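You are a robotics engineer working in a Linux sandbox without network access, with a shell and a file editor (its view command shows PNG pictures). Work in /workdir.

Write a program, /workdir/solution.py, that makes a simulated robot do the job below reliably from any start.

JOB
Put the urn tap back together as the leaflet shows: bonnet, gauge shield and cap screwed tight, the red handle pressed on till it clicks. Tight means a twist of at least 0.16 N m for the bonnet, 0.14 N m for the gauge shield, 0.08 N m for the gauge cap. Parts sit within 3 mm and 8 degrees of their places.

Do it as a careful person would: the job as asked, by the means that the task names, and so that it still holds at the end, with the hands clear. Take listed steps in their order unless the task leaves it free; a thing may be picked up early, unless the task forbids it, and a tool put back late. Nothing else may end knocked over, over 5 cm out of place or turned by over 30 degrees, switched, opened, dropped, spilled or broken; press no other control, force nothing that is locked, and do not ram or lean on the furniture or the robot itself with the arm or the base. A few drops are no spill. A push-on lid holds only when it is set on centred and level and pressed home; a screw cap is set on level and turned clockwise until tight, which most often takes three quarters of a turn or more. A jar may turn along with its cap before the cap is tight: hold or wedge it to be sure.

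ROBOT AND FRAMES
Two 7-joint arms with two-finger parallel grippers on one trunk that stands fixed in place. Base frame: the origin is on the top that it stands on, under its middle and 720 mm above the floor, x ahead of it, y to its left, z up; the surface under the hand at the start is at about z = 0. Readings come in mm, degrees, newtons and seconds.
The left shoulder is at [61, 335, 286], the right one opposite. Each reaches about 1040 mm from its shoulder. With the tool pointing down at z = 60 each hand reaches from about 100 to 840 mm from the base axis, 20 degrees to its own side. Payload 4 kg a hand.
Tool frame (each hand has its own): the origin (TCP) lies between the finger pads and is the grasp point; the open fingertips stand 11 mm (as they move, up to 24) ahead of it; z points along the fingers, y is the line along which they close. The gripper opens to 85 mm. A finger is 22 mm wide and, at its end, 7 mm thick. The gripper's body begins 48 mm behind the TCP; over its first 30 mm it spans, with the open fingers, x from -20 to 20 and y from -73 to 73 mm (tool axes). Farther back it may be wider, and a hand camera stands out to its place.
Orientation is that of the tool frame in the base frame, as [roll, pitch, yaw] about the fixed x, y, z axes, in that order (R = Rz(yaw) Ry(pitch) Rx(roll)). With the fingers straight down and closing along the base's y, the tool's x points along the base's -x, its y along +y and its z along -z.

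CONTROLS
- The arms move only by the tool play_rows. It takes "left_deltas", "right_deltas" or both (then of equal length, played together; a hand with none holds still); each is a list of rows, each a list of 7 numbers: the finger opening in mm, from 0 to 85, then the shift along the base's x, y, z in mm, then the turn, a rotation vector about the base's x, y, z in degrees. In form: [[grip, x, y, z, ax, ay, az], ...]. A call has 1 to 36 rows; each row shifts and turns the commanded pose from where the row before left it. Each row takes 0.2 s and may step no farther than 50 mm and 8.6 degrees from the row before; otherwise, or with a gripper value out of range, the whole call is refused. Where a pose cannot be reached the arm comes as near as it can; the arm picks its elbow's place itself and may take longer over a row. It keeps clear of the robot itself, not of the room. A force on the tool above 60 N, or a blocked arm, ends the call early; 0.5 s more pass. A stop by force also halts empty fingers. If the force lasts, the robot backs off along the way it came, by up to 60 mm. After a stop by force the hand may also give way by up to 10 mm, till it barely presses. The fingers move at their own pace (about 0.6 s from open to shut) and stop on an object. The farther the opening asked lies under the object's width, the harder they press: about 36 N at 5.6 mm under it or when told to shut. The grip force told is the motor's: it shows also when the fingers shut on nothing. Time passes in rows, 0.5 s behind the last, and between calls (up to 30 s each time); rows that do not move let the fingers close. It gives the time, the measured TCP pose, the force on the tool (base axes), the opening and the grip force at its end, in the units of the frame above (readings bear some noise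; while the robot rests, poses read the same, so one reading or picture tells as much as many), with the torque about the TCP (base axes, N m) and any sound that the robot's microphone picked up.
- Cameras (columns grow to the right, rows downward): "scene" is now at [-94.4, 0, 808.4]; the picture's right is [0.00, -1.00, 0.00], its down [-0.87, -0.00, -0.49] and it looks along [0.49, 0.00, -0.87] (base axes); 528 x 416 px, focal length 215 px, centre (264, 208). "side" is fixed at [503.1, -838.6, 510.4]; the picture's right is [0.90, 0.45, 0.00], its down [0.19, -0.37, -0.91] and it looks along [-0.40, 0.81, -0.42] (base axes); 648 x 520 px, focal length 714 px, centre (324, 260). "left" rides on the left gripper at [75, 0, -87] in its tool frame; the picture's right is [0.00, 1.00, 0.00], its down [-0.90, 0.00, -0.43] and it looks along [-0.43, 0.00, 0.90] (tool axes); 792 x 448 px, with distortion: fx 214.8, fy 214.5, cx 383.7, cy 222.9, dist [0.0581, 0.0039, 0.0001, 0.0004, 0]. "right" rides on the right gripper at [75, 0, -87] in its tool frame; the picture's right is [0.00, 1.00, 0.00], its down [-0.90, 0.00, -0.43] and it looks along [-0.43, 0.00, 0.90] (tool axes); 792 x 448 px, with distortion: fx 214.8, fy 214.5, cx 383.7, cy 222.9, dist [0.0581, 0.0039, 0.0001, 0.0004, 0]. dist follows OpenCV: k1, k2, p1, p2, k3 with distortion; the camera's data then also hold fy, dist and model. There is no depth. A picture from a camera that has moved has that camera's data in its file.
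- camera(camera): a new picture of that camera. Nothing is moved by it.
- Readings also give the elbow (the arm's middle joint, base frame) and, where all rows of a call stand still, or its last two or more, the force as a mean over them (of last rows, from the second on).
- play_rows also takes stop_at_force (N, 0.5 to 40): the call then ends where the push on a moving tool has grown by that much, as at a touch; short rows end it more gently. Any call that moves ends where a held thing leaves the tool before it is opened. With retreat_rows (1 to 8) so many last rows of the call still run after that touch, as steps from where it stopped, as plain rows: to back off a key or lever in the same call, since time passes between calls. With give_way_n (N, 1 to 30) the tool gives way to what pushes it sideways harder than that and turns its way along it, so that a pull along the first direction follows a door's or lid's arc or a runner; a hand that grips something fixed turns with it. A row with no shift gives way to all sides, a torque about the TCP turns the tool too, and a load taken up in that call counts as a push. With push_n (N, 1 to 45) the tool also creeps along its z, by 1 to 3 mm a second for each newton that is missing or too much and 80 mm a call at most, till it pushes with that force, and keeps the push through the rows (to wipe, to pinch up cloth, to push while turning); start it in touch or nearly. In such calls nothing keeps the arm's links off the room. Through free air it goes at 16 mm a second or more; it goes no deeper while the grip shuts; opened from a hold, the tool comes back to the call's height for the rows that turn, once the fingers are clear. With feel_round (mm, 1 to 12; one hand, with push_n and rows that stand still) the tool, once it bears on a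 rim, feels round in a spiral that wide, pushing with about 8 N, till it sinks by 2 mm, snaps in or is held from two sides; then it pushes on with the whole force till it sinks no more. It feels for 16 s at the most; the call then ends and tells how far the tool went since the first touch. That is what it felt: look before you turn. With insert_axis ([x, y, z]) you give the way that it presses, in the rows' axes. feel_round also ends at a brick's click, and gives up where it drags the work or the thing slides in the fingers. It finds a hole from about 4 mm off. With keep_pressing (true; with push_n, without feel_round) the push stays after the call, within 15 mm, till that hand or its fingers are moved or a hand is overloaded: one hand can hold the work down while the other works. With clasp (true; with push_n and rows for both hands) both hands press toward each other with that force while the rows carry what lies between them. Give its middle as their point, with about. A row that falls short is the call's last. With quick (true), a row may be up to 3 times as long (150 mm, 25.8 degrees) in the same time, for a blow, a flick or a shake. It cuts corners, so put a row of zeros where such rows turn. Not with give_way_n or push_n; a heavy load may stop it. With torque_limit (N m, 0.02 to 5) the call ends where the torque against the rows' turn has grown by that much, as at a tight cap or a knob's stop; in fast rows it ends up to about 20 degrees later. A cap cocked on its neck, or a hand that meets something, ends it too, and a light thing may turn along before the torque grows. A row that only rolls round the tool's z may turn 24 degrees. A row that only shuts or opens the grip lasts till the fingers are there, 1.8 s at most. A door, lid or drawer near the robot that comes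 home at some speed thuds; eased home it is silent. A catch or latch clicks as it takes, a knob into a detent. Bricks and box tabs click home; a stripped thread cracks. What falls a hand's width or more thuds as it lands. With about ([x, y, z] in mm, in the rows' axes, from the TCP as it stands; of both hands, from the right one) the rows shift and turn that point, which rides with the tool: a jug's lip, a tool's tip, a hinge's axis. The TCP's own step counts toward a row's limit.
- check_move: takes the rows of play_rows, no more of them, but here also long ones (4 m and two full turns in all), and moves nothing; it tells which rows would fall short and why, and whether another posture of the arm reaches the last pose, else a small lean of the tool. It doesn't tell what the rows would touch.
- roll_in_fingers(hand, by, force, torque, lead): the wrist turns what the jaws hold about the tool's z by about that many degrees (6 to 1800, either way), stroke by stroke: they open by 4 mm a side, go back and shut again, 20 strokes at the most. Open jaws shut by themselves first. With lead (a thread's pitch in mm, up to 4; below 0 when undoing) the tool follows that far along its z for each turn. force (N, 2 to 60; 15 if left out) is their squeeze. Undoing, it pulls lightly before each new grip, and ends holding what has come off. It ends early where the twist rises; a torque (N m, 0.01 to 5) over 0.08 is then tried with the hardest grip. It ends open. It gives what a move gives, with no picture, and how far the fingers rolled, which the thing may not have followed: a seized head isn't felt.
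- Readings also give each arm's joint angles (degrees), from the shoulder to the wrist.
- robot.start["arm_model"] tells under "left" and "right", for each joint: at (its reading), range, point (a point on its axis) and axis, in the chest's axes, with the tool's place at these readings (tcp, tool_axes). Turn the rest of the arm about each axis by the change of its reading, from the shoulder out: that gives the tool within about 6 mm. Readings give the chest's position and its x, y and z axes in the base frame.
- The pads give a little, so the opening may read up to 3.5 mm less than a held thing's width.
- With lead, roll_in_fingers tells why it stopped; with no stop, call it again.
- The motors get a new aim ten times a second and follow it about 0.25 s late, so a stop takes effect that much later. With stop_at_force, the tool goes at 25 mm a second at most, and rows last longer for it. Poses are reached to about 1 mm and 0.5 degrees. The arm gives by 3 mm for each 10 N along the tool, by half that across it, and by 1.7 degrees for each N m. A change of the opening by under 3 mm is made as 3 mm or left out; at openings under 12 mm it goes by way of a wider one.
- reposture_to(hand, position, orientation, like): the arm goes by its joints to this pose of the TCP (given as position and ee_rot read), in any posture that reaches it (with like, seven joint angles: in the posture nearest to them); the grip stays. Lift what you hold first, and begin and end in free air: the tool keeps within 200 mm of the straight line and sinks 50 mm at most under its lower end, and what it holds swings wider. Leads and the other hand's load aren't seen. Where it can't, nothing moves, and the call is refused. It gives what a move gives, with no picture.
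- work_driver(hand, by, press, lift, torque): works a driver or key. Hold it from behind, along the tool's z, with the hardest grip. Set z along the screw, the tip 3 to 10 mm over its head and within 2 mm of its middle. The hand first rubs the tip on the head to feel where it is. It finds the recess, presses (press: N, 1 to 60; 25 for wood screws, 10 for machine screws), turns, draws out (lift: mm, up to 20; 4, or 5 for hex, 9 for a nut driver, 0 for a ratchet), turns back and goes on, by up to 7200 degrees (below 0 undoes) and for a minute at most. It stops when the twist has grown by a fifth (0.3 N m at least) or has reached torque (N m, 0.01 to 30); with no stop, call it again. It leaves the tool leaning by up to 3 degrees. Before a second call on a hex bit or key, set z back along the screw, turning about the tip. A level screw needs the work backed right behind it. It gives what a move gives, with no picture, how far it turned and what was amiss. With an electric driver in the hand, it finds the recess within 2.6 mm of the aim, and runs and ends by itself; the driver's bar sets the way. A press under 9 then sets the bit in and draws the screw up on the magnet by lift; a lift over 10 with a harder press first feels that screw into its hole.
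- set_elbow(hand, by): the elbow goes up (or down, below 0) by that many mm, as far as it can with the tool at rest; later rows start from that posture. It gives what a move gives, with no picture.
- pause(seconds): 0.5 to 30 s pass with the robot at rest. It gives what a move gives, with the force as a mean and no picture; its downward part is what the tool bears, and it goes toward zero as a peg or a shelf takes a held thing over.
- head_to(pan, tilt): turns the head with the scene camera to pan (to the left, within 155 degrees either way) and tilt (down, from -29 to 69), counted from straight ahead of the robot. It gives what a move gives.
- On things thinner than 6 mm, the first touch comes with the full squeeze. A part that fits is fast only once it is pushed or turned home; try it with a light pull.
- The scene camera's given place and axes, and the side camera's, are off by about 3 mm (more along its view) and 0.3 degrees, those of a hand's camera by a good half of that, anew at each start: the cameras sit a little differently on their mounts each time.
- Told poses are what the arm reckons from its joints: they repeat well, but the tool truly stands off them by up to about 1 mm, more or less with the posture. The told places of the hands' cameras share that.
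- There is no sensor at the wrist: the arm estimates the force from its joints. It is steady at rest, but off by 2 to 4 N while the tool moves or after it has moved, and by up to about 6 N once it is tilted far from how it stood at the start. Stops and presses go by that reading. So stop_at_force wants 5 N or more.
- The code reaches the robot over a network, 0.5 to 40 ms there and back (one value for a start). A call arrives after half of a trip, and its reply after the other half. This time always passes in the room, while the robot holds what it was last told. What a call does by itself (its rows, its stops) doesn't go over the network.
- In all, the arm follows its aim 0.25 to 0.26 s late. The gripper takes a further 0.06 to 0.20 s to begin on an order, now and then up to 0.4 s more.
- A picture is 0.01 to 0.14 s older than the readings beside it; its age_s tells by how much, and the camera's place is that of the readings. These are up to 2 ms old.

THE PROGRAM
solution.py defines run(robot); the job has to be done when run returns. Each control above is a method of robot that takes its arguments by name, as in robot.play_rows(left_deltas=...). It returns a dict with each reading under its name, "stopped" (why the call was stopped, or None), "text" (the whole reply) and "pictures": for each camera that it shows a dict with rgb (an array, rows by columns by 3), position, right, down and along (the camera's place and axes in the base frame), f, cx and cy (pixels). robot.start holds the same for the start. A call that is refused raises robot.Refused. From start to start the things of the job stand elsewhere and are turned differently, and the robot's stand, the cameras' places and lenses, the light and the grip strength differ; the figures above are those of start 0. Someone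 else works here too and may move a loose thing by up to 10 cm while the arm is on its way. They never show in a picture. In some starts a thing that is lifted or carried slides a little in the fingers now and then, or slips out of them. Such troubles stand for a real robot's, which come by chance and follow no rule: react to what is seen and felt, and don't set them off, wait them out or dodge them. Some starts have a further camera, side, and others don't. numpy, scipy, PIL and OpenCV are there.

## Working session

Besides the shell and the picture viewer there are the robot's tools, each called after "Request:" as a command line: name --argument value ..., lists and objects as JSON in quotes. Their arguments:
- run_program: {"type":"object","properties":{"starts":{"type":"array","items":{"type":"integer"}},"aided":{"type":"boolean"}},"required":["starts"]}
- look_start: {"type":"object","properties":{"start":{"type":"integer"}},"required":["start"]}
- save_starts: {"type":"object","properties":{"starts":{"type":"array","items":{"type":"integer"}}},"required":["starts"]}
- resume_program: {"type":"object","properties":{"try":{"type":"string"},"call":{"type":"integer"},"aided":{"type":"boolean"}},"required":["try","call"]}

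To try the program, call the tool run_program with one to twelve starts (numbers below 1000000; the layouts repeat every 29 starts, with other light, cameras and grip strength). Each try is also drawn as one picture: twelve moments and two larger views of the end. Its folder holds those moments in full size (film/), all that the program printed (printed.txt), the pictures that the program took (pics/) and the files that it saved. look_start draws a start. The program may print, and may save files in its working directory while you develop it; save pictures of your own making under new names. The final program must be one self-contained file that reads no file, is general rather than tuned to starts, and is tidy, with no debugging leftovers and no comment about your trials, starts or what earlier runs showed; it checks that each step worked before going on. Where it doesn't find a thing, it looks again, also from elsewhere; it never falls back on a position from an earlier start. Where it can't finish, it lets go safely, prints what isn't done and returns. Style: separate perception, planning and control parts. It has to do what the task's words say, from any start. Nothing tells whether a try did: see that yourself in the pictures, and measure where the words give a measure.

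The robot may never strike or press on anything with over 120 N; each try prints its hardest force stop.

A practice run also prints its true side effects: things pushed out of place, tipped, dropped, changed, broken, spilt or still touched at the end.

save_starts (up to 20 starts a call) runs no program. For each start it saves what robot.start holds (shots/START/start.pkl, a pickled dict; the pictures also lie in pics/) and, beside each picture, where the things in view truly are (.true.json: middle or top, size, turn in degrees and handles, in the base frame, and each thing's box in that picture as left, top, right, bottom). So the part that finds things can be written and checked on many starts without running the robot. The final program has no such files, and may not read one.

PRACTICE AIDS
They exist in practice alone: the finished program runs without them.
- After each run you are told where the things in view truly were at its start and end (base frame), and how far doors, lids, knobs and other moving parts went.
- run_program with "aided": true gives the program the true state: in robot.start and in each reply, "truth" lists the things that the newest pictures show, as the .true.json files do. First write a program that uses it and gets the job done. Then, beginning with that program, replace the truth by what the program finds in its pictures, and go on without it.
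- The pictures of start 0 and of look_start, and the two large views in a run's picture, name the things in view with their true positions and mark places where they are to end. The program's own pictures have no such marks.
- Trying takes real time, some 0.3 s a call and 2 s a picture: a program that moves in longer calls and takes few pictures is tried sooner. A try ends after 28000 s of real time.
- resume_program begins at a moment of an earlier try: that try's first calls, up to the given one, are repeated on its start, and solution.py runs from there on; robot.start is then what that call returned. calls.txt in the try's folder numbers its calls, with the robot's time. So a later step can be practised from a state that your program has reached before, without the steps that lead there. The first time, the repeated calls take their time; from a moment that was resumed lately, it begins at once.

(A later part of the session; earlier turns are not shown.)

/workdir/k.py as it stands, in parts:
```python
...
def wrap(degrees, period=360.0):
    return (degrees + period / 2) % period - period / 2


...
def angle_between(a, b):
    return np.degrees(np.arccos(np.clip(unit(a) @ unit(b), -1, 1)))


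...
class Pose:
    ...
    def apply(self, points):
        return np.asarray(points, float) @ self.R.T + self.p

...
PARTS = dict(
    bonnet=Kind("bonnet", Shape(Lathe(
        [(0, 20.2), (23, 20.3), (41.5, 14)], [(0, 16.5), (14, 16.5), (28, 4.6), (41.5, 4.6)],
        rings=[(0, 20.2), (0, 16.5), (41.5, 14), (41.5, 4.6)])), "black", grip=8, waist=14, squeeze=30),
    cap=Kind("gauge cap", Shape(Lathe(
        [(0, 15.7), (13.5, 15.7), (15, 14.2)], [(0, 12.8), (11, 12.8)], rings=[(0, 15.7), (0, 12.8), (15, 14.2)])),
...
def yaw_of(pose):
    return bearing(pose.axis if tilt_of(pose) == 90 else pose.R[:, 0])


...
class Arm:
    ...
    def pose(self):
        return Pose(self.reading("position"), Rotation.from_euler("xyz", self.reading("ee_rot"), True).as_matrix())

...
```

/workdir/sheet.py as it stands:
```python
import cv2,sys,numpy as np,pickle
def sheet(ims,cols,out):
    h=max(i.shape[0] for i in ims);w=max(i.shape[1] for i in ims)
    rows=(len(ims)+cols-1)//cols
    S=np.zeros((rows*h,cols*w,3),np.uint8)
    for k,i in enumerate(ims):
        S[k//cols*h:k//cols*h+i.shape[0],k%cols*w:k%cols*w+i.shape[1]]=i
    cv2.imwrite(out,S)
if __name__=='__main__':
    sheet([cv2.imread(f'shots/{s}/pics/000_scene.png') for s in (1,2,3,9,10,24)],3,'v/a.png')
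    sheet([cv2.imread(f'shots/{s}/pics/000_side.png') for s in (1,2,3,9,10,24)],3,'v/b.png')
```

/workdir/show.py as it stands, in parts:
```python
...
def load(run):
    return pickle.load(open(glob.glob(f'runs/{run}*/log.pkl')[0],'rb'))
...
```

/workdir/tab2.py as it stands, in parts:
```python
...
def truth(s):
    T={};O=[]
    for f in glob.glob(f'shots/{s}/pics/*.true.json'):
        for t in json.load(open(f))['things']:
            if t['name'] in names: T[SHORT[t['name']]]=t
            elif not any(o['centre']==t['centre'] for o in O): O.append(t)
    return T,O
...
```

```bash
cd /workdir && df -h . /tmp | cat; du -sh runs v shots; cat tab2.py; python3 -c "
import json;d=json.load(open('shots/0/pics/000_left.true.json'));print(json.dumps(d)[:2500])"; ls runs/025_start9; cat explib.py | head -60
```

```text
Filesystem      Size  Used Avail Use% Mounted on
/dev/vda        252G  2.1G   80G   3% /
/dev/vda        252G  2.1G   80G   3% /
464M	runs
92M	v
151M	shots
import json,glob,pickle,os
names=['seat cup','valve stem','valve spring','bonnet','tap handle','gauge seal','sight tube','gauge shield','gauge cap','leaflet']
SHORT=dict(zip(names,'cup stem spring bonnet handle seal tube shield cap leaflet'.split()))
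def truth(s):
    T={};O=[]
    for f in glob.glob(f'shots/{s}/pics/*.true.json'):
        for t in json.load(open(f))['things']:
            if t['name'] in names: T[SHORT[t['name']]]=t
            elif not any(o['centre']==t['centre'] for o in O): O.append(t)
    return T,O
if __name__=='__main__':
  for s in range(29):
    if not os.path.exists(f'shots/{s}'): continue
    T,O=truth(s)
    d=pickle.load(open(f'shots/{s}/start.pkl','rb'))
    print(s,'S' if 'side' in d['pictures'] else '-',' '.join(f"{n[:3]}({T[n]['centre'][0]:.0f},{T[n]['centre'][1]:.0f}){'L' if T[n]['tilt']>20 and n not in('handle','shield') else ''}" for n in SHORT.values() if n in T))
{"time_s": 0.0, "things": [{"name": "seat cup", "centre": [189.0, -318.0, 11.0], "size": [21.0, 21.0, 22.0], "yaw": 25.0, "tilt": 0, "foot_top_z": [0.0, 22.0]}, {"name": "valve stem", "centre": [200.0, 214.0, 26.0], "size": [16.0, 16.0, 52.0], "yaw": -23.0, "tilt": 0, "foot_top_z": [0.0, 53.0]}, {"name": "valve spring", "centre": [101.0, -91.0, 8.0], "size": [15.0, 15.0, 16.0], "yaw": -131.0, "tilt": 0, "foot_top_z": [0.0, 16.0]}, {"name": "gauge seal", "centre": [194.0, -164.0, 4.0], "size": [14.0, 14.0, 8.0], "yaw": -141.0, "tilt": 0, "foot_top_z": [0.0, 8.0]}, {"name": "sight tube", "centre": [284.0, 138.0, 54.0], "size": [14.0, 14.0, 100.0], "yaw": -91.0, "tilt": 0, "foot_top_z": [4.0, 104.0]}, {"name": "bonnet", "centre": [179.0, -99.0, 21.0], "size": [41.0, 41.0, 41.0], "yaw": -130.0, "tilt": 0, "foot_top_z": [0.0, 41.0]}, {"name": "tap handle", "centre": [218.0, 79.0, 9.0], "size": [21.0, 20.0, 50.0], "yaw": 73.0, "tilt": 99, "foot_top_z": [-5.0, 23.0]}, {"name": "gauge shield", "centre": [403.0, 322.0, 14.0], "size": [32.0, 32.0, 96.0], "yaw": -158.0, "tilt": 93, "foot_top_z": [-4.0, 32.0], "box": [531, 17, 571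, 110]}, {"name": "gauge cap", "centre": [247.0, -179.0, 8.0], "size": [32.0, 32.0, 15.0], "yaw": 151.0, "tilt": 0, "foot_top_z": [0.0, 15.0]}, {"name": "leaflet", "centre": [489.0, -24.0, 133.0], "size": [420.0, 193.0, 265.0], "yaw": -91.0, "tilt": 0, "foot_top_z": [0.0, 265.0], "box": [-134, 23, 522, 260]}, {"name": "wash jet", "centre": [303.0, -375.0, 17.0], "size": [18.0, 18.0, 22.0], "yaw": -91.0, "tilt": 0, "foot_top_z": [6.0, 28.0]}, {"name": "spacer bush", "centre": [371.0, -367.0, 8.0], "size": [24.0, 24.0, 16.0], "yaw": -91.0, "tilt": 0, "foot_top_z": [0.0, 16.0], "box": [-28, -2, 29, 36]}, {"name": "wash jet", "centre": [258.0, -374.0, 17.0], "size": [18.0, 18.0, 22.0], "yaw": -91.0, "tilt": 0, "foot_top_z": [6.0, 28.0]}, {"name": "wash jet", "centre": [302.0, -419.0, 17.0], "size": [18.0, 18.0, 22.0], "yaw": -91.0, "tilt": 0, "foot_top_z": [6.0, 28.0]}, {"name": "wash jet", "centre": [257.0, -418.0, 17.0], "size": [18.0, 18.0, 22.0], "yaw": -91.0, "tilt": 0, "foot_top_z": [6.0, 28.0]}, {"name": "wash jet", "centre": [213.0, -373.0, 17.0], "size": [18.0, 18.0, 22.0], "yaw": -91.0, "tilt": 0, "foot_top_z": [6.0, 28.0]}]}
calls.txt
film.png
log.pkl
out.txt
printed.txt
solution.py
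import pickle,time
np.set_printoptions(precision=1,suppress=True,linewidth=220)
def euler(R): return Rotation.from_matrix(R).as_euler('xyz',degrees=True).tolist()
def toolpose(r,h): return Pose(np.array(r[h+'_position'],float), Rotation.from_euler('xyz',r[h+'_ee_rot'],degrees=True).as_matrix())
def P(x,y,z,yaw=180,R=None): return Pose(np.array([x,y,z],float),tool_down(yaw) if R is None else R)
def rv(R): return np.degrees(Rotation.from_matrix(R).as_rotvec())
def dl(v): return Pose(np.array(v[:3],float),Rotation.from_rotvec(np.radians(v[3:6])).as_matrix())
class Ex:
    def __init__(s,robot):
        s.r=robot; s.last=robot.start; s.log=[]
        d=robot.start
        s.g={h:(85 if d[h+'_width']>84 else d[h+'_width']) for h in HANDS}
        d0=pickle.load(open('/workdir/shots/0/start.pkl','rb')) if 0 else None
        s.m={h:ArmModel(AM[h],Pose(np.array([0,-.1,285.8]),np.array([[1.0, 0.0004, 0.0], [-0.0004, 1.0, 0.0], [0.0, 0.0, 1.0]]).T)) for h in HANDS}
        s.aim={h:toolpose(d,h) for h in HANDS}
        s.mount={h:dl(MT[h]) for h in HANDS}
    def pose(s,h): return toolpose(s.last,h)
    def rows(s,h,P,g=None,step=45,ang=8):
        P0=s.aim[h]
        if g is not None: s.g[h]=g
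        dp=P.p-P0.p; dr=rv(P.R@P0.R.T)
        n=int(max(1,np.ceil(np.linalg.norm(dp)/step),np.ceil(np.linalg.norm(dr)/ang)))
        return [[float(v) for v in (s.g[h],*(dp/n),*(dr/n))] for _ in range(n)]
    def play(s,h,rows,**k):
        rows=[[float(v) for v in r] for r in rows]
        for i in range(0,len(rows),36):
            s.last=s.r.play_rows(**{h+'_deltas':rows[i:i+36]},**k)
        for r in rows: s.aim[h]=s.aim[h].shifted(r[1:4]).turned(Rotation.from_rotvec(np.radians(r[4:])).as_matrix())
        d,a=s.aim[h].gap(s.pose(h))
        if s.last['stopped'] or d>3 or a>2 or 'push_n' in k: s.aim[h]=s.pose(h)
        return s.last
    def go(s,h,P,g=None,step=45,ang=8,still=0,quiet=False,**k):
        r=s.play(h,s.rows(h,P,g,step,ang)+[[s.g[h],0,0,0,0,0,0]]*still,**k)
        n=s.pose(h)
        if not quiet: s.say(h,'go err %s %s'%(n.p-P.p,rv(n.R@P.R.T)))
        return r
    def by(s,h,d,n=1,rot=(0,0,0),still=0,**k):
        s.play(h,[[s.g[h],*(np.array(d)/n),*(np.array(rot)/n)]]*n+[[s.g[h],0,0,0,0,0,0]]*still,**k); s.say(h,'by %s %s'%(d,k or ''))
    def grip(s,h,g):
        s.g[h]=g; s.play(h,[[g,0,0,0,0,0,0]]); s.say(h,'grip %s'%g)
    def pause(s,h,t):
        s.last=s.r.pause(seconds=t); s.say(h,'pause')
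    def ik(s,h,P,sw=0):
        q,ok=s.m[h].solve(P.p[None],P.R[None],np.array([sw],float)); return q[0]
    def rep(s,h,P,sw=0):
        q=s.ik(h,P,sw)
        try:
            s.last=s.r.reposture_to(hand=h,position=P.p.tolist(),orientation=euler(P.R),like=q.tolist())
            s.aim[h]=P; s.say(h,'rep %s'%q); return True
        except s.r.Refused as e: print('REFUSED',P.p,q,e); return False
    def say(s,h,m=''):
        r=s.last; f=lambda k:np.array(r[h+k])
        extra={k:v for k,v in r.items() if not k.startswith(('left_','right_','chest','head','arm_m')) and 'allow a turn' not in k and k not in('text','t','stopped','truth','pictures')}
        print(m,'| t',r['t'],f('_position'),'F',f('_wrist_force'),'M',r[h+'_moment'],'w',r[h+'_width'],r[h+'_grasp_force'],'q',np.round(r[h+'_joint angles']).astype(int).tolist(),(r['stopped'] or '')[:60],{k[:30]:str(v)[:80] for k,v in extra.items() if not k.startswith('stopped')} or '')
    def pic(s,c,name=''):
        r=s.r.camera(camera=c); p=r['pictures'][c]
        s.log.append(dict(name=name,cam=c,pic=p,read={k:v for k,v in s.last.items() if k!='pictures'},truth=r.get('truth')))
        pickle.dump(s.log,open('log.pkl','wb'))
        s.truth={t['name']:t for t in (r.get('truth') or [])}
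        if c not in HANDS: return View(p)
```

View /workdir/start0/pics/000_side.png

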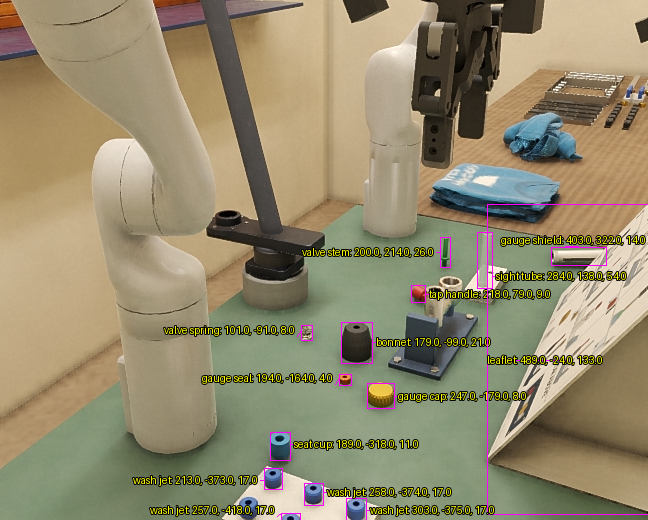

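```bash
cd /workdir && cat > wrap.py <<'EOF'


# ---------------- development wrapper (not part of the final program)
import pickle as _pk, time as _tm, traceback as _tb, threading as _th
np.set_printoptions(precision=1, suppress=True, linewidth=220)
_LONG = dict(cup='seat cup', stem='valve stem', spring='valve spring', bonnet='bonnet', handle='tap handle', seal='gauge seal',
             tube='sight tube', shield='gauge shield', cap='gauge cap')
_D = SimpleNamespace(out=None, pics=[], events=[], truth={}, n=0, t=0.0, depth=0, start=None)


def _say(*a):
    print('%3d %6.1f' % (_D.n, _D.t), *a, file=_D.out, flush=True)


class _Proxy:
    def __init__(s, robot):
        s._r, s.start, s.Refused = robot, robot.start, robot.Refused

    def __getattr__(s, name):
        def call(**k):
            _D.n += 1
            try:
                r = getattr(s._r, name)(**k)
            except s.Refused as e:
                _say('REFUSED', name, str(e)[:200])
                raise
            for t in r.get('truth') or []:
                _D.truth[t['name']] = dict(t, n=_D.n)
            if name == 'check_move':
                if 'every row is in reach' not in r['text']:
                    _say('check_move NO', r['text'][:160].replace('\n', ' '))
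                return r
            _D.t = r.get('t', _D.t)
            if name == 'camera':
                p = dict(r['pictures'][k['camera']])
                r['pictures'][k['camera']]['rgb'] = rgb = np.asarray(p['rgb'], np.uint8)
                p['rgb'] = cv2.imencode('.png', rgb)[1]
                _D.pics.append(dict(p, n=_D.n, key=rgb[::50, ::50].tobytes(), truth=r.get('truth')))
                _say('PIC', len(_D.pics) - 1, k['camera'])
                return r
            h = k.get('hand') or ('left' if 'left_deltas' in k else 'right')
            rows = k.get(h + '_deltas')
            o = {a: b for a, b in k.items() if not a.endswith('_deltas') and a not in ('hand', 'like', 'position', 'orientation')}
            f = lambda a: np.array(r[h + a])
            _say(h[0], name[:4], (len(rows), np.sum(rows, 0)[1:4]) if rows else '', o or '', '->', f('_position'), 'F', f('_wrist_force'),
                 'w', r[h + '_width'], 'q', np.round(f('_joint angles')).astype(int).tolist(), (r['stopped'] or '')[:90],
                 r.get('heard') or '', r.get('fingers rolled', ''))
            return r
        return call


def _pack(x):
    if isinstance(x, View):
        key = x.rgb[::50, ::50].tobytes()
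        return ('view', next((i for i, p in enumerate(_D.pics) if p['key'] == key), -1), x.pose.p, x.pose.R, cv2.imencode('.png', x.covered)[1])
    if isinstance(x, Pose): return ('pose', x.p, x.R)
    if isinstance(x, Load): return ('load', x.name, _pack(x.pose))
    if isinstance(x, Step): return ('step', x.part)
    if isinstance(x, Kind): return ('kind', x.label)
    if isinstance(x, Match): return ('match', _pack(x.pose), x.score, x.colour)
    if isinstance(x, (list, tuple)): return [_pack(a) for a in x]
    if isinstance(x, dict): return {a: _pack(b) for a, b in x.items()}
    return x


def _desc(name, pose):
    if not pose: return 'none'
    k = PARTS[name]; t = _D.truth.get(_LONG[name])
    s = '%s tilt %.0f yaw %.0f' % (pose.apply(k.middle), angle_between(pose.axis, Z), yaw_of(pose))
    return s + (' TRUE %s tilt %s (n%d)' % (t['centre'], t['tilt'], t['n']) if t else '')


def _trace(cls, name, report):
    inner = getattr(cls, name)
    def outer(self, *a, **k):
        state = _pack({f: getattr(self, f) for f in ('tap', 'block', 'loose', 'fitted', 'ruled_out')})
        args, t = _pack(a), _tm.process_time()
        _D.depth += 1
        try:
            r = inner(self, *a, **k)
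        finally:
            _D.depth -= 1
        if not _D.depth:
            _D.events.append(dict(what=name, n=_D.n, state=state, args=args, result=_pack(r), truth=dict(_D.truth)))
            if name == 'survey' and self.clutter is not None:
                _D.events[-1]['maps'] = (self.free, self.clutter.astype(np.float16))
            _say('E%d' % (len(_D.events) - 1), name.upper(), '%.1fs' % (_tm.process_time() - t), report(self, r, *a))
        return r
    setattr(cls, name, outer)


_trace(Scene, 'survey', lambda s, r, *a: 'tap %s block %s\n' % (s.tap and (s.tap.p, round(yaw_of(s.tap), 1)), s.block and s.block.p)
       + '\n'.join('      %s %s' % (n, _desc(n, s.loose.get(n))) for n in PARTS if n not in s.fitted))
_trace(Scene, 'sight', lambda s, r, n, *a: n + ' ' + _desc(n, s.loose.get(n)))
_trace(Scene, 'sight_load', lambda s, r, load, v, tool, *a: '%s slid %.1f held %s ax %s | %s' % (load.name, r, load.pose.p, load.pose.axis * 57.3, _desc(load.name, tool @ load.pose)))
_trace(Scene, 'sight_target', lambda s, r, *a: 'meets %s rests %s tap %s' % (*r, s.tap.p))
for _n in ('sight_fitted',):
    if hasattr(Scene, _n):
        _trace(Scene, _n, lambda s, r, step, *a: '%s %s | %s' % (step.part, r, _desc(step.part, s.fitted.get(step.part) or s.loose.get(step.part))))
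_trace(Scene, 'match_in_tap', lambda s, r, n, g, *a: 'score %.2f col %.2f off %s | %s' % (r.score, r.colour, r.pose.p - g.p, _desc(n, r.pose)))


def _mark(name, report=lambda *a: ''):
    inner = getattr(Assembler, name)
    def outer(self, *a, **k):
        _say('>>', name, report(*a, **k))
        try:
            return inner(self, *a, **k)
        except Trouble as e:
            _say('!! TROUBLE in', name, e)
            raise
    setattr(Assembler, name, outer)


_mark('assemble', lambda step: '=================== ' + step.part)
_mark('take', lambda n, p: '%s cost %.1f lean %.0f' % (p.hand, p.cost, angle_between(p.poses[3].axis, -Z)))
for _n in ('set_down', 'lower', 'inspect', 'recover', 'survey'):
    _mark(_n, lambda *a, **k: '')
_run = run


def run(robot):
    _D.out = open('trace.txt', 'w')
    for t in robot.start.get('truth') or []:
        _D.truth[t['name']] = dict(t, n=0)
    try:
        _run(_Proxy(robot))
    except BaseException:
        _say(_tb.format_exc())
        print(_tb.format_exc()[-600:])
    finally:
        print('calls', _D.n, 't', _D.t, 'cpu %.0f' % _tm.process_time())
        _pk.dump(dict(pics=_D.pics, events=_D.events, start={k: v for k, v in robot.start.items() if k != 'pictures'}), open('rec.pkl', 'wb'))
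EOF
cat > mk.sh <<'EOF'
cat src/*.py dev.py > k.py
cat src/*.py wrap.py > solution.py
EOF
sh mk.sh; python3 -c "import solution"; cat runs/025_start9/calls.txt | head -5
```

```text
1 0.9 s play_rows
2 5.0 s play_rows
3 5.9 s set_elbow
4 8.0 s reposture_to
5 8.9 s play_rows
```

Request:
run_program --starts '[0]' --aided true

```text
start 0: the program ran to its end; ended at 481 s after 301 calls; force stops 0; side effects: none; picture: runs/026_start0/film.png
truly, at the start (base frame, mm): seat cup middle [189.0, -318.0, 11.0], turned 25.0 degrees; valve stem middle [200.0, 214.0, 26.0], turned -23.0 degrees; valve spring middle [101.0, -91.0, 8.0], turned -131.0 degrees; gauge seal middle [194.0, -164.0, 4.0], turned -141.0 degrees; sight tube middle [284.0, 138.0, 54.0], turned -91.0 degrees; bonnet middle [179.0, -99.0, 21.0], turned -130.0 degrees; tap handle middle [218.0, 79.0, 9.0], turned 73.0 degrees; gauge shield middle [403.0, 322.0, 14.0], turned -158.0 degrees; gauge cap middle [247.0, -179.0, 8.0], turned 151.0 degrees; leaflet middle [489.0, -24.0, 133.0], turned -91.0 degrees; wash jet middle [303.0, -375.0, 17.0], turned -91.0 degrees; spacer bush middle [371.0, -367.0, 8.0], turned -91.0 degrees; wash jet middle [258.0, -374.0, 17.0], turned -91.0 degrees; wash jet middle [302.0, -419.0, 17.0], turned -91.0 degrees; wash jet middle [257.0, -418.0, 17.0], turned -91.0 degrees; wash jet middle [213.0, -373.0, 17.0], turned -91.0 degrees
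truly, at the end (base frame, mm): seat cup middle [170.0, -21.0, 11.0], turned 45.0 degrees; valve stem middle [200.0, 214.0, 26.0], turned -23.0 degrees; valve spring middle [101.0, -91.0, 8.0], turned -131.0 degrees; gauge seal middle [194.0, -164.0, 4.0], turned -141.0 degrees; sight tube middle [284.0, 138.0, 54.0], turned -91.0 degrees; bonnet middle [179.0, -99.0, 21.0], turned -130.0 degrees; tap handle middle [218.0, 79.0, 9.0], turned 73.0 degrees; gauge shield middle [403.0, 322.0, 14.0], turned -158.0 degrees; gauge cap middle [247.0, -179.0, 8.0], turned 151.0 degrees; wash arm middle [315.0, -672.0, 13.0], turned -91.0 degrees; folded blue t-shirt middle [195.0, 578.0, 31.0], turned -89.0 degrees; rinse arm middle [387.0, -673.0, 10.0], turned -91.0 degrees; leaflet middle [541.0, -674.0, 133.0], turned -91.0 degrees; folded blue t-shirt middle [196.0, 569.0, 10.0], turned -92.0 degrees; wash jet middle [302.0, -419.0, 17.0], turned -91.0 degrees; wash jet middle [257.0, -418.0, 17.0], turned -91.0 degrees
seat cup: it has slid in the fingers
seat cup: the fingers did not close on it
seat cup: it has slid in the fingers
seat cup: it has slipped out of the fingers
seat cup: it has slipped out of the fingers
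seat cup: it has slipped out of the fingers
Not done: seat cup, valve stem, valve spring, bonnet, tap handle, gauge seal, sight tube, gauge shield, gauge cap
calls 301 t 481.1 cpu 72
```

```bash
cd /workdir; ls runs/026_start0; head -c 14000 runs/026_start0/trace.txt | cut -c1-210
```

```text
calls.txt
film
film.png
pics
printed.txt
rec.pkl
solution.py
trace.txt
  1    1.3 l play (3, array([ 0. ,  0. , 40.7]))  -> [535.4  91.4 349.9] F [-0.6 -0.3 -1. ] w 85.3 q [12, 34, -31, 56, 17, 94, 143]   
  2    8.0 l play (31, array([-234.9,  582.1,  -20. ]))  -> [300.7 673.2 329. ] F [ 0.3 -0.5 -0.8] w 85.3 q [-35, 16, 27, 86, -7, 80, 7]   
  3   14.8 r play (31, array([ -48.2, -374.8,  -32. ]))  -> [ 300.9 -674.1  329. ] F [1.1 0.1 0.6] w 85.3 q [91, -18, 137, 86, 12, 81, -10]   
  4   21.9 r repo   -> [ 301.  -674.2  330.3] F [ 0.8 -0.5  0.6] w 85.3 q [-54, 15, 2, 85, 0, 80, 1]   
  4   21.9 >> survey 
  5   22.6 l play (1, array([0., 0., 0.]))  -> [301.1 673.2 329. ] F [ 0.4 -0.6 -0.7] w 85.3 q [-35, 16, 27, 86, -7, 81, 7]   
  7   23.6 l play (2, array([-0., -0.,  0.]))  -> [301.1 673.2 329. ] F [ 0.4 -0.6 -0.8] w 85.3 q [-35, 16, 27, 86, -7, 81, 7]   
  8   23.6 PIC 0 left
 10   26.6 l play (12, array([  23.2, -287.9,  -30. ]))  -> [324.1 385.7 299.7] F [ 0.4  0.4 -0.2] w 85.3 q [-8, -4, 3, 112, 0, 72, 12]   
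 11   26.6 PIC 1 left
 13   29.7 l play (12, array([   6.2, -245.4,   -0. ]))  -> [329.9 140.3 299.1] F [ 0.5  1.  -0.3] w 85.3 q [16, 5, -20, 103, 2, 72, -37]   
 14   29.7 PIC 2 left
 16   31.9 l play (8, array([-164.6,  -48.2,   -0. ]))  -> [165.4  93.  299.3] F [ 1.1 -0.6 -0.5] w 85.3 q [29, -6, -33, 112, -3, 72, -45]   
 17   31.9 PIC 3 left
 18   33.3 l play (4, array([ 0.,  0., 50.]))  -> [165.6  92.9 350. ] F [ 0.2 -0.1 -1.5] w 85.3 q [28, -8, -31, 104, -4, 82, -43]   
 19   39.8 l play (30, array([135.2, 581.6, -20. ]))  -> [300.6 674.  329.4] F [-0.3  0.  -0.4] w 85.3 q [-38, 16, 23, 85, -6, 81, 7]   
 20   40.5 r play (1, array([0., 0., 0.]))  -> [ 301.2 -674.4  329.8] F [ 1.4 -0.1  0.3] w 85.3 q [-54, 15, 2, 84, 0, 81, 1]   
 22   41.5 r play (2, array([ 0. ,  0.1, -0.3]))  -> [ 301.2 -674.4  329.7] F [1.2 0.1 0.2] w 85.3 q [-54, 15, 2, 84, 0, 81, 0]   
 23   41.5 PIC 4 right
 25   44.5 r play (12, array([ 23.2, 287.9, -30. ]))  -> [ 323.2 -385.9  299.8] F [ 1.  -0.5  0.2] w 85.3 q [-31, -4, -17, 111, -1, 72, 14]   
 26   44.5 PIC 5 right
 28   47.6 r play (12, array([  6.2, 245.4,  -0. ]))  -> [ 329.6 -140.7  299.5] F [ 0.8 -0.4  0.7] w 85.3 q [-4, 7, -43, 103, 5, 72, -40]   
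 29   47.6 PIC 6 right
 31   49.8 r play (8, array([-164.6,   48.2,   -0. ]))  -> [165.3 -93.  299.7] F [2.1 0.2 0. ] w 85.3 q [6, -8, -51, 112, -6, 73, -40]   
 32   49.8 PIC 7 right
 33   51.2 r play (4, array([ 0.,  0., 50.]))  -> [165.1 -93.  349.8] F [ 0.7 -0.1 -1.1] w 85.3 q [4, -10, -49, 104, -8, 83, -36]   
 34   57.7 r play (30, array([ 135.2, -581.6,  -20. ]))  -> [ 300.3 -673.9  330.3] F [1.5 1.  0. ] w 85.3 q [-56, 15, -1, 84, 0, 80, 0]   
 34   57.7 E0 SURVEY 15.9s tap (array([265.9,  23.5,   0.1]), np.float64(-90.6)) block [284.5 163.4   0.1]
      bonnet [179.6 -98.7  21.2] tilt 0 yaw -0 TRUE [179.0, -99.0, 21.0] tilt 0 (n34)
      cap [ 247.9 -179.     8.2] tilt 0 yaw -0 TRUE [247.0, -179.0, 8.0] tilt 0 (n34)
      cup [ 188.5 -318.1   10.7] tilt 0 yaw -0 TRUE [189.0, -318.0, 11.0] tilt 0 (n34)
      handle [218.4  78.9   8.9] tilt 99 yaw -16 TRUE [218.0, 79.0, 9.0] tilt 99 (n34)
      seal [ 193.4 -164.2    4.2] tilt 0 yaw -0 TRUE [194.0, -164.0, 4.0] tilt 0 (n34)
      stem [200.1 214.1  26.3] tilt 0 yaw -0 TRUE [200.0, 214.0, 26.0] tilt 0 (n34)
      tube [284.1 138.   54.1] tilt 0 yaw -91 TRUE [284.0, 138.0, 54.0] tilt 0 (n34)
      shield [403.4 322.7  13.6] tilt 93 yaw -158 TRUE [403.0, 322.0, 14.0] tilt 93 (n34)
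      spring [ 99.6 -90.5   8. ] tilt 0 yaw -0 TRUE [101.0, -91.0, 8.0] tilt 0 (n34)
 34   57.7 >> assemble =================== cup
 35   75.3 l play (1, array([0., 0., 0.]))  -> [300.9 673.7 329.6] F [ 0.2  0.1 -0.4] w 35.6 q [-38, 15, 23, 85, -6, 81, 6]   
 37   83.1 l play (36, array([  63.3, -810.5,    0. ]))  -> [ 363.6 -136.1  330.2] F [ 0.4 -0.1 -0.2] w 35.6 q [49, 36, -18, 52, 11, 93, 4]   
 38   85.0 l play (7, array([-175.6, -106.6,    0. ]))  -> [ 188.5 -243.   328.8] F [0.1 1.1 0.6] w 35.6 q [70, 42, -22, 43, 15, 97, 6]   
 39   89.0 l play (17, array([  -0.,    0., -232.]))  -> [ 189.4 -243.2   97.4] F [-1.2  1.4 -0.3] w 35.6 q [67, 50, -20, 71, 17, 61, 1]   
 39   89.0 >> take left cost 3.2 lean 0
 40   89.0 PIC 8 left
 40   89.0 E1 SIGHT 0.2s cup [ 188.6 -318.7   11.2] tilt 0 yaw 0 TRUE [189.0, -318.0, 11.0] tilt 0 (n40)
 41   91.4 l play (8, array([  0.1, -75.5, -14.5]))  -> [ 189.  -318.3   83.5] F [0.  0.7 0.7] w 35.6 q [72, 61, -19, 49, 17, 72, 3]   
 42   91.4 PIC 9 left
 42   91.4 E2 SIGHT 0.2s cup [ 188.7 -318.6   12. ] tilt 0 yaw 0 TRUE [189.0, -318.0, 11.0] tilt 0 (n42)
 43   92.4 l play (1, array([0. , 0. , 0.8]))  -> [ 189.  -318.5   84.6] F [0.  0.8 0.1] w 35.6 q [72, 61, -19, 49, 17, 72, 3]   
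 44   94.5 l play (8, array([ -0.2,  -0.1, -22.7])) {'stop_at_force': 6.0} -> [ 189.2 -318.4   61.9] F [-0.4  0.1  1. ] w 35.6 q [72, 63, -18, 50, 18, 69, 3]   
 45   95.8 l play (4, array([ -0.4,  -0.2, -11.3])) {'stop_at_force': 6.0} -> [ 188.6 -318.2   49.8] F [-0.7 -0.4  1.7] w 35.6 q [72, 63, -18, 51, 18, 68, 3]   
 46   96.8 l play (2, array([ 0.1, -0.3, -5. ])) {'stop_at_force': 6.0} -> [ 188.9 -318.5   45.9] F [-0.8  0.1  1.6] w 35.6 q [72, 64, -18, 51, 18, 67, 3]   
 47   97.7 l play (2, array([-0.2, -0.1, -3.6])) {'stop_at_force': 6.0} -> [ 188.3 -319.6   42.1] F [-1.   0.4  0.5] w 35.6 q [72, 64, -18, 51, 18, 67, 3]   
 48   98.5 l play (1, array([ 0.3,  0.8, -2.8])) {'stop_at_force': 6.0} -> [ 188.7 -318.8   39.3] F [-1.  -0.1  0.6] w 35.6 q [72, 64, -18, 51, 18, 66, 3]   
 49   99.6 l play (1, array([0., 0., 0.]))  -> [ 188.7 -318.7   39.2] F [-1.   0.   1.3] w 17.6 q [72, 64, -18, 51, 18, 66, 3]   
 50  100.3 l play (1, array([ 0.3, -0.1,  4.4]))  -> [ 188.7 -317.9   43.4] F [-0.8 -0.3 -0.9] w 17.6 q [72, 64, -18, 51, 18, 67, 3]   
 51  101.7 l play (4, array([ 0., -0., 45.]))  -> [ 188.9 -318.1   88.8] F [-1. -1. -1.] w 17.6 q [72, 61, -19, 49, 17, 72, 3]   
 52  101.7 PIC 10 left
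 52  101.7 E3 SIGHT_LOAD 0.0s cup slid 0.4 held [-0.3 -0.  38.6] ax [  0.2  -0.  -57.3] | [ 189.  -318.    61.2] tilt 0 yaw 0 TRUE [189.0, -318.0, 61.0] tilt 0 (n52)
 54  103.8 l play (6, array([ 0.,  0., 75.]))  -> [ 188.5 -317.9  163.9] F [ 0.3  0.2 -1.8] w 17.6 q [73, 57, -19, 42, 16, 82, 5]   
 55  107.6 l play (15, array([ 40.5, 407.4,   0. ]))  -> [229.8  89.8 163.7] F [-0.4 -1.   0.3] w 17.6 q [40, 11, -17, 125, 5, 44, 0]   
 56  108.7 l play (3, array([  0. ,  -0. , -24.6]))  -> [229.3  89.3 138.5] F [-0.9 -0.7  0.7] w 17.6 q [41, 15, -16, 128, 7, 39, -2]   
 56  108.7 >> lower 
 57  108.7 PIC 11 left
 58  110.7 l play (7, array([ 36.8, -65.4,   0. ]))  -> [266.1  23.7 139.4] F [-1.5  1.1 -0.2] w 17.6 q [44, 22, -15, 115, 8, 43, -4]   
 59  110.7 PIC 12 left
 59  110.7 E4 SIGHT_LOAD 0.0s cup slid 0.3 held [-0.3 -0.  38.8] ax [  0.2  -0.  -57.3] | [266.   23.8 111.6] tilt 0 yaw 29 TRUE [266.0, 24.0, 111.0] tilt 0 (n59)
 59  110.7 E5 SIGHT_TARGET 0.1s meets [265.7  23.6  72.8] rests [265.7  23.6  59.3] tap [265.6  23.3   0.8]
 60  111.7 l play (1, array([-0.4, -0.3,  0. ]))  -> [266.1  23.8 139.5] F [-1.5  1.1 -0.1] w 17.6 q [44, 22, -15, 115, 8, 43, -4]   
 61  113.2 l play (5, array([ -0.2,  -0.2, -12.7])) {'stop_at_force': 6.0} -> [265.8  23.8 126. ] F [-0.9  0.5  1.4] w 17.6 q [44, 24, -15, 116, 9, 41, -4]   
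 62  114.2 l play (2, array([ 0. , -0.2, -5.7])) {'stop_at_force': 6.0} -> [266.   23.4 120.4] F [-0.9  0.5  1.7] w 17.6 q [45, 24, -15, 116, 9, 40, -5]   
 63  115.1 l play (2, array([-0.2,  0. , -3.1])) {'stop_at_force': 6.0} -> [265.9  23.1 117.5] F [-0.4  0.7  0.9] w 17.6 q [45, 25, -15, 117, 10, 39, -5]   
 64  116.1 l play (2, array([-0.1,  0.2, -3.4])) {'stop_at_force': 6.0} -> [266.1  23.3 113.8] F [0.  0.9 0.5] w 17.6 q [45, 25, -14, 117, 10, 39, -5]   
 65  117.2 l play (3, array([-0.2,  0.1, -7.8])) {'stop_at_force': 6.0} -> [265.8  23.2 106.4] F [-0.5  0.6  0.5] w 17.6 q [45, 26, -14, 118, 10, 37, -6]   
 66  118.1 l play (2, array([ 0. ,  0.2, -4.3])) {'stop_at_force': 6.0} -> [265.3  23.6 102.4] F [-1.1  0.  -0.4] w 17.6 q [45, 27, -14, 118, 10, 36, -6]   
 67  119.1 l play (2, array([ 0.4, -0.1, -4.2])) {'stop_at_force': 6.0} -> [265.4  23.5  98.1] F [-1.2  0.1 -0.3] w 17.6 q [46, 27, -14, 118, 11, 36, -6]   
 68  119.1 PIC 13 left
 68  119.1 E6 SIGHT_LOAD 0.0s cup slid 2.4 held [-1.  -0.  40.6] ax [ -1.5  -0.  -57.3] | [264.8  24.5  68.5] tilt 2 yaw 30 TRUE [266.0, 24.0, 70.0] tilt 0 (n68)
 68  119.1 !! TROUBLE in lower it has slid in the fingers
 68  119.1 !! TROUBLE in assemble it has slid in the fingers
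 68  119.1 >> recover 
 69  120.3 l play (3, array([-0.1,  0.2, 45. ]))  -> [266.   24.1 143.3] F [-0.9  0.4 -1.2] w 17.6 q [44, 22, -16, 115, 8, 44, -4]   
 69  120.3 >> set_down 
 70  120.3 PIC 14 left
 70  120.3 E7 SIGHT_LOAD 0.0s cup slid 0.3 held [-1.2 -0.  40.6] ax [ -1.4  -0.  -57.3] | [265.3  25.3 113.7] tilt 2 yaw 29 TRUE [266.0, 24.0, 115.0] tilt 0 (n70)
 72  122.5 l play (2, array([ 0.,  0., 25.]))  -> [266.   23.8 168.5] F [-0.8  1.1 -2.5] w 17.6 q [43, 19, -16, 113, 7, 49, -3]   
 73  124.8 l play (8, array([  56.7, -194.4,    0. ]))  -> [ 322.2 -170.8  167.8] F [0.6 1.3 0.5] w 17.6 q [58, 42, -7, 70, 5, 69, -35]   
 74  126.9 l play (8, array([  0. ,  -0. , -91.9]))  -> [ 321.9 -170.1   76.1] F [ 0.5 -0.6  1.3] w 17.6 q [58, 49, -7, 77, 5, 56, -35]   
 75  126.9 PIC 15 left
 75  126.9 E8 SIGHT_LOAD 0.0s cup slid 2.3 held [-2.8 -0.  42.1] ax [  0.3   0.  -57.3] | [ 318.9 -168.3   45.1] tilt 2 yaw 60 TRUE [322.0, -169.0, 48.0] tilt 2 (n75)
 76  127.8 l play (1, array([  0.3,  -0.2, -13.5]))  -> [ 322.9 -170.5   62.3] F [-0.7 -1.1  1.2] w 17.6 q [59, 49, -6, 79, 6, 53, -36]   
 77  129.1 l play (4, array([ -0.4,  -0.4, -10.3])) {'stop_at_force': 6.0} -> [ 322.3 -171.3   52.2] F [-0.7 -0.2  1.3] w 17.6 q [59, 50, -6, 79, 6, 51, -36]   
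 78  130.0 l play (2, array([ 0. ,  0.1, -5.3])) {'stop_at_force': 6.0} -> [ 322.2 -171.4   47.5] F [-0.6 -0.6  1.7] w 17.6 q [59, 50, -6, 79, 6, 51, -36]   
 79  131.0 l play (2, array([ 0. ,  0.1, -3. ])) {'stop_at_force': 6.0} -> [ 322.1 -171.4   43.7] F [-0.3 -0.6  1.4] w 17.6 q [59, 51, -6, 79, 6, 50, -36]   
 80  131.7 l play (1, array([ 0.,  0., -2.])) {'stop_at_force': 6.0} -> [ 322.2 -171.2   41.6] F [-0.3 -0.9  1.7] w 17.6 q [59, 51, -6, 79, 6, 50, -36]   
 81  132.7 l play (1, array([0., 0., 0.]))  -> [ 322.2 -171.2   41.6] F [-0.3 -0.9  1.8] w 29.2 q [59, 51, -6, 79, 6, 50, -36]   
 82  134.6 l play (7, array([-0.3,  0.2, 55. ]))  -> [ 321.7 -170.9   97.6] F [ 0.3  0.  -2.9] w 29.2 q [59, 46, -6, 77, 6, 57, -36]   
 82  134.6 >> assemble =================== cup
 83  136.4 l play (1, array([0., 0., 0.]))  -> [ 321.7 -170.7   96.9] F [ 0.2 -0.1 -3. ] w 35.3 q [59, 46, -6, 77, 6, 57, -36]   
 85  137.4 l play (2, array([ 0.,  0., 25.]))  -> [ 321.5 -171.   123.1] F [ 0.   0.3 -1.8] w 35.3 q [59, 44, -6, 76, 6, 60, -36]   
 86  138.7 l play (3, array([-54.7,  54.3,   0. ]))  -> [ 267.4 -116.   122.1] F [-0.1 -0.2  0.8] w 35.3 q [58, 36, -11, 92, 8, 52, -27]   
 87  139.7 l play (2, array([-0. ,  0. ,  6.8]))  -> [ 268.  -116.2  128.8] F [-1.   0.  -1.2] w 35.3 q [58, 36, -11, 92, 8, 53, -27]   
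 87  139.7 >> take left cost 0.7 lean 0
 88  139.7 PIC 16 left
 88  139.7 E9 SIGHT 0.2s cup [ 322.8 -170.8   11.1] tilt 0 yaw 60 TRUE [323.0, -170.0, 11.0] tilt 0 (n88)
 89  142.5 l play (10, array([ 55.8, -53.8, -44.9]))  -> [ 322.9 -170.9   83.9] F [0.6 0.  0.9] w 35.3 q [57, 48, -10, 78, 9, 56, -24]   
 90  142.5 PIC 17 left
 90  142.5 E10 SIGHT 0.2s cup [ 322.8 -170.8   11.4] tilt 0 yaw 60 TRUE [323.0, -170.0, 11.0] tilt 0 (n90)
 91  143.5 l play (1, array([-0. , -0. ,  0.3]))  -> [ 323.  -170.8   84.2] F [0.5 0.  0.8] w 35.3 q [57, 48, -10, 78, 9, 56, -24]   
 92  145.6 l play (8, array([ -0.1,  -0. , -22.8])) {'stop_at_force': 6.0} -> [ 322.9 -170.4   61.4] F [-0.7  0.7  2.1] w 35.3 q [57, 49, -9, 79, 9, 53, -24]   
 93  146.9 l play (4, array([ -0.1,  -0.3, -11.4])) {'stop_at_force': 6.0} -> [ 323.2 -170.6   50.9] F [-0.2  0.2  1.8] w 35.3 q [57, 50, -9, 79, 9, 52, -24]   
 94  148.1 l play (3, array([-0.3, -0.2, -6.4])) {'stop_at_force': 6.0} -> [ 323.2 -171.4   44.5] F [ 0.1 -0.2  1.5] w 35.3 q [57, 51, -9, 79, 9, 51, -24]   
 95  149.0 l play (2, array([-0.3,  0.5, -3. ])) {'stop_at_force': 6.0} -> [ 322.8 -171.2   42.3] F [0.5 0.3 0.4] w 35.3 q [57, 51, -9, 79, 9, 50, -24]   
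 96  149.9 l play (2, array([-0. ,  0.3, -3.5])) {'stop_at_force': 6.0} -> [ 323.  -170.1   38.5] F [0.2 0.  0.9] w 35.3 q [57, 51, -9, 79, 10, 50, -24]   
 97  151.1 l play (1, array([0., 0., 0.]))  -> [ 322.2 -170.1   38.8] F [0.9 0.4 2.2] w 14.4 q [57, 51, -9, 80, 9, 50, -24]   
 97  151.1 !! TROUBLE in take the fingers did not close on it
 97  151.1 !! TROUBLE in assemble the fingers did not close on it
 97  151.1 >> recover 
 98  152.0 l play (1, array([0., 0., 0.]))  -> [ 322.2 -170.1   37.7] F [0.4 0.2 0.8] w 32.8 q [57, 51, -9, 80, 10, 50, -24]   
 99  153.2 l play (3, array([ 0., -0., 45.]))  -> [ 322.9 -170.4   83.8] F [-1.   0.6 -1.1] w 32.8 q [57, 48, -10, 78, 9, 55, -24]   
 99  153.2 >> assemble =================== cup
 99  153.2 >> survey 
101  157.2 l play (14, array([  0. ,   0. , 208.3]))  -> [ 322.4 -170.2  292.6] F [-0.9  0.4 -1.4] w 32.8 q [57, 37, -11, 57, 7, 86, -22]   
102  165.7 l play (36, array([ 25.5, 814.2,  -0. ]))  -> [348.7 643.4 291.6] F [ 0.2  0.3 -0.9] w 32.8 q [-31, 18, 23, 89, -7, 74, 6]   
103  166.7 l play (2, array([-46.5,  30.3,   0. ]))  -> [301.2 673.9 292.2] F [ 1.  -0.3 -0.7] w 32.8 q [-36, 17, 26, 91, -8, 74, 8]   
104  168.7 l play (4, array([ 0., -0., 40.]))  -> [301.1 673.7 331.1] F [-0.2  0.2  0.3] w 32.8 q [-36, 16, 26, 85, -7, 81, 7]   
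105  169.9 l play (1, array([0., 0., 0.]))  -> [301.2 673.6 331.1] F [-0.2  0.2  0.3] w 85.3 q [-36, 16, 26, 85, -7, 81, 7]   
107  170.8 l play (2, array([0., 0., 0.]))  -> [301.2 673.6 331.1] F [-0.3  0.2  0.3] w 85.3 q [-36, 16, 26, 85, -7, 81, 7]   
108  170.8 PIC 18 left
110  173.9 l play (12, array([  23.2, -287.9,  -30. ]))  -> [323.8 386.  302. ] F [-0.1  2.2 -0.6] w 85.3 q [-9, -4, 3, 112, 0, 73, 12]   
111  173.9 PIC 
```

```bash
cd /workdir && grep -nE "TROUBLE|SIGHT|\(1, array\(\[0., 0., 0.\]\)\)" runs/026_start0/trace.txt | sed -n '30,100p' | cut -c1-200; grep -n "cup" e*.py | head -20
```

```text
186:160  252.5 E15 SIGHT_LOAD 0.0s cup slid 3.0 held [-2.   0.  40.8] ax [ -1.   -0.  -57.3] | [264.   24.2 111.5] tilt 1 yaw -31 TRUE [265.0, 23.0, 113.0] tilt 0 (n160)
187:160  252.5 !! TROUBLE in lower it has slid in the fingers
188:160  252.5 !! TROUBLE in assemble it has slid in the fingers
193:162  253.7 E16 SIGHT_LOAD 0.0s cup slid 2.3 held [-3.4  0.  42.7] ax [ -0.9  -0.  -57.3] | [263.7  25.5 155.5] tilt 1 yaw -31 TRUE [265.0, 23.0, 159.0] tilt 0 (n162)
197:166  258.7 E17 SIGHT_LOAD 0.0s cup slid 0.0 held [-3.4  0.  42.7] ax [ -0.9  -0.  -57.3] | [168.9 -21.1  48. ] tilt 0 yaw -31 TRUE [171.0, -23.0, 52.0] tilt 1 (n166)
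203:172  264.4 l play (1, array([0., 0., 0.]))  -> [171.9 -23.3  42.3] F [-0.2 -0.1  1.1] w 29.9 q [58, 36, -20, 119, 24, 30, -35]   
206:174  268.3 l play (1, array([0., 0., 0.]))  -> [172.5 -24.4  97.5] F [ 0.8  1.1 -0.6] w 35.3 q [54, 30, -25, 116, 19, 39, -31]   
212:179  271.6 E18 SIGHT 0.2s cup [171.3 -22.8  11.3] tilt 0 yaw -31 TRUE [172.0, -22.0, 11.0] tilt 0 (n179)
215:181  274.0 E19 SIGHT 0.2s cup [171.4 -22.7  11.5] tilt 0 yaw -31 TRUE [172.0, -22.0, 11.0] tilt 0 (n181)
222:188  283.2 l play (1, array([0., 0., 0.]))  -> [171.2 -22.8  38.1] F [1.4 0.1 0.2] w 18.4 q [59, 36, -19, 120, 25, 27, -36] stopped in row 1 (left hand): the held thing left the tool; the commande
224:189  284.6 !! TROUBLE in take it has slipped out of the fingers
225:189  284.6 !! TROUBLE in assemble it has slipped out of the fingers
227:190  285.4 l play (1, array([0., 0., 0.]))  -> [170.7 -22.3  43. ] F [ 0.8 -0.1 -1.9] w 32.8 q [58, 36, -19, 120, 24, 28, -36]   
234:196  302.4 l play (1, array([0., 0., 0.]))  -> [301.  674.1 330. ] F [-0.7 -0.6 -1. ] w 85.3 q [-38, 15, 23, 85, -6, 80, 6]   
245:212  320.2 r play (1, array([0., 0., 0.]))  -> [ 300.1 -674.5  330.3] F [ 0.7 -0.5  0.5] w 85.3 q [-61, 16, -7, 84, 1, 81, -1]   
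266:228  351.8 l play (1, array([0., 0., 0.]))  -> [300.2 673.8 329.8] F [-0.9  1.4 -1. ] w 34.9 q [-43, 15, 16, 85, -4, 80, 5]   
271:232  362.8 E21 SIGHT 0.2s cup [170.8 -22.3  11.3] tilt 0 yaw -0 TRUE [171.0, -22.0, 11.0] tilt 0 (n232)
274:234  365.0 E22 SIGHT 0.2s cup [170.9 -22.2  11.5] tilt 0 yaw -0 TRUE [171.0, -22.0, 11.0] tilt 0 (n234)
281:241  374.2 l play (1, array([0., 0., 0.]))  -> [171.2 -22.   39. ] F [-1.  -0.4  1.1] w 17.3 q [54, 38, -26, 120, 33, 30, -44] stopped in row 1 (left hand): the held thing left the tool; the comma
283:242  374.9 !! TROUBLE in take it has slipped out of the fingers
284:242  374.9 !! TROUBLE in assemble it has slipped out of the fingers
286:243  375.9 l play (1, array([0., 0., 0.]))  -> [171.  -22.2  42.7] F [-0.3 -0.3 -1.1] w 32.8 q [54, 37, -26, 120, 32, 30, -44]   
293:249  393.3 l play (1, array([0., 0., 0.]))  -> [300.4 673.6 329.8] F [0.5 0.3 0.7] w 85.3 q [-47, 15, 11, 85, -3, 80, 4]   
304:265  410.9 r play (1, array([0., 0., 0.]))  -> [ 299.4 -674.8  330.3] F [ 1.6  0.1 -1. ] w 85.3 q [-64, 16, -11, 84, 3, 81, -2]   
325:281  442.8 l play (1, array([0., 0., 0.]))  -> [300.  673.7 330.1] F [ 0.5  0.3 -1.2] w 35.6 q [-52, 15, 5, 85, -1, 80, 2]   
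330:285  453.9 E24 SIGHT 0.2s cup [170.9 -22.2  11.3] tilt 0 yaw -0 TRUE [171.0, -22.0, 11.0] tilt 0 (n285)
333:287  456.1 E25 SIGHT 0.2s cup [171.  -22.1  11. ] tilt 0 yaw -0 TRUE [171.0, -22.0, 11.0] tilt 0 (n287)
340:294  464.3 l play (1, array([0., 0., 0.]))  -> [171.  -21.5  39.2] F [-0.6 -0.8  2.2] w 17.3 q [50, 39, -32, 120, 39, 31, -50]   
342:295  465.0 !! TROUBLE in take it has slipped out of the fingers
343:295  465.0 !! TROUBLE in assemble it has slipped out of the fingers
345:296  465.9 l play (1, array([0., 0., 0.]))  -> [169.8 -21.2  42.4] F [-1.   0.1 -0.3] w 32.8 q [49, 39, -32, 120, 39, 32, -50]   
e3.py:14:    cup=x.locate(h,'cup',at(189,-318))
e3.py:15:    G=Pose(cup.p+[0,0,35],tool_down(330))
e3.py:16:    x.go(h,G.shifted([0,0,40]),g=45); x.locate(h,'cup',cup); x.go(h,G,step=15); x.go(h,G)
e3.py:17:    x.grip(h,19); held=x.pose(h).inverse()@cup
e3.py:18:    x.inhand(h,'cup',held)
e3.py:19:    x.by(h,(10,0,130),4); held=x.inhand(h,'cup',held)
e3.py:21:    v=x.pic(h,'hover'); held=x.inhand(h,'cup',held,v); tap=x.tap(h,tap,('cup',held),v)
e3.py:26:    x.by(h,(0,0,-20),20,stop_at_force=6); print('cup bottom',(x.pose(h)@held).p); x.pause(h,.5)
e3.py:27:    x.pic(h,'in'); x.grip(h,35); x.by(h,(0,0,60),3); x.locate(h,'cup',at(*tap.p[:2],60),(2,2,3,0,0,0))
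e4.py:6:    held,tap=x.over(h,'stem',held,tap,0,80,0,onto=('cup',58,18))
```

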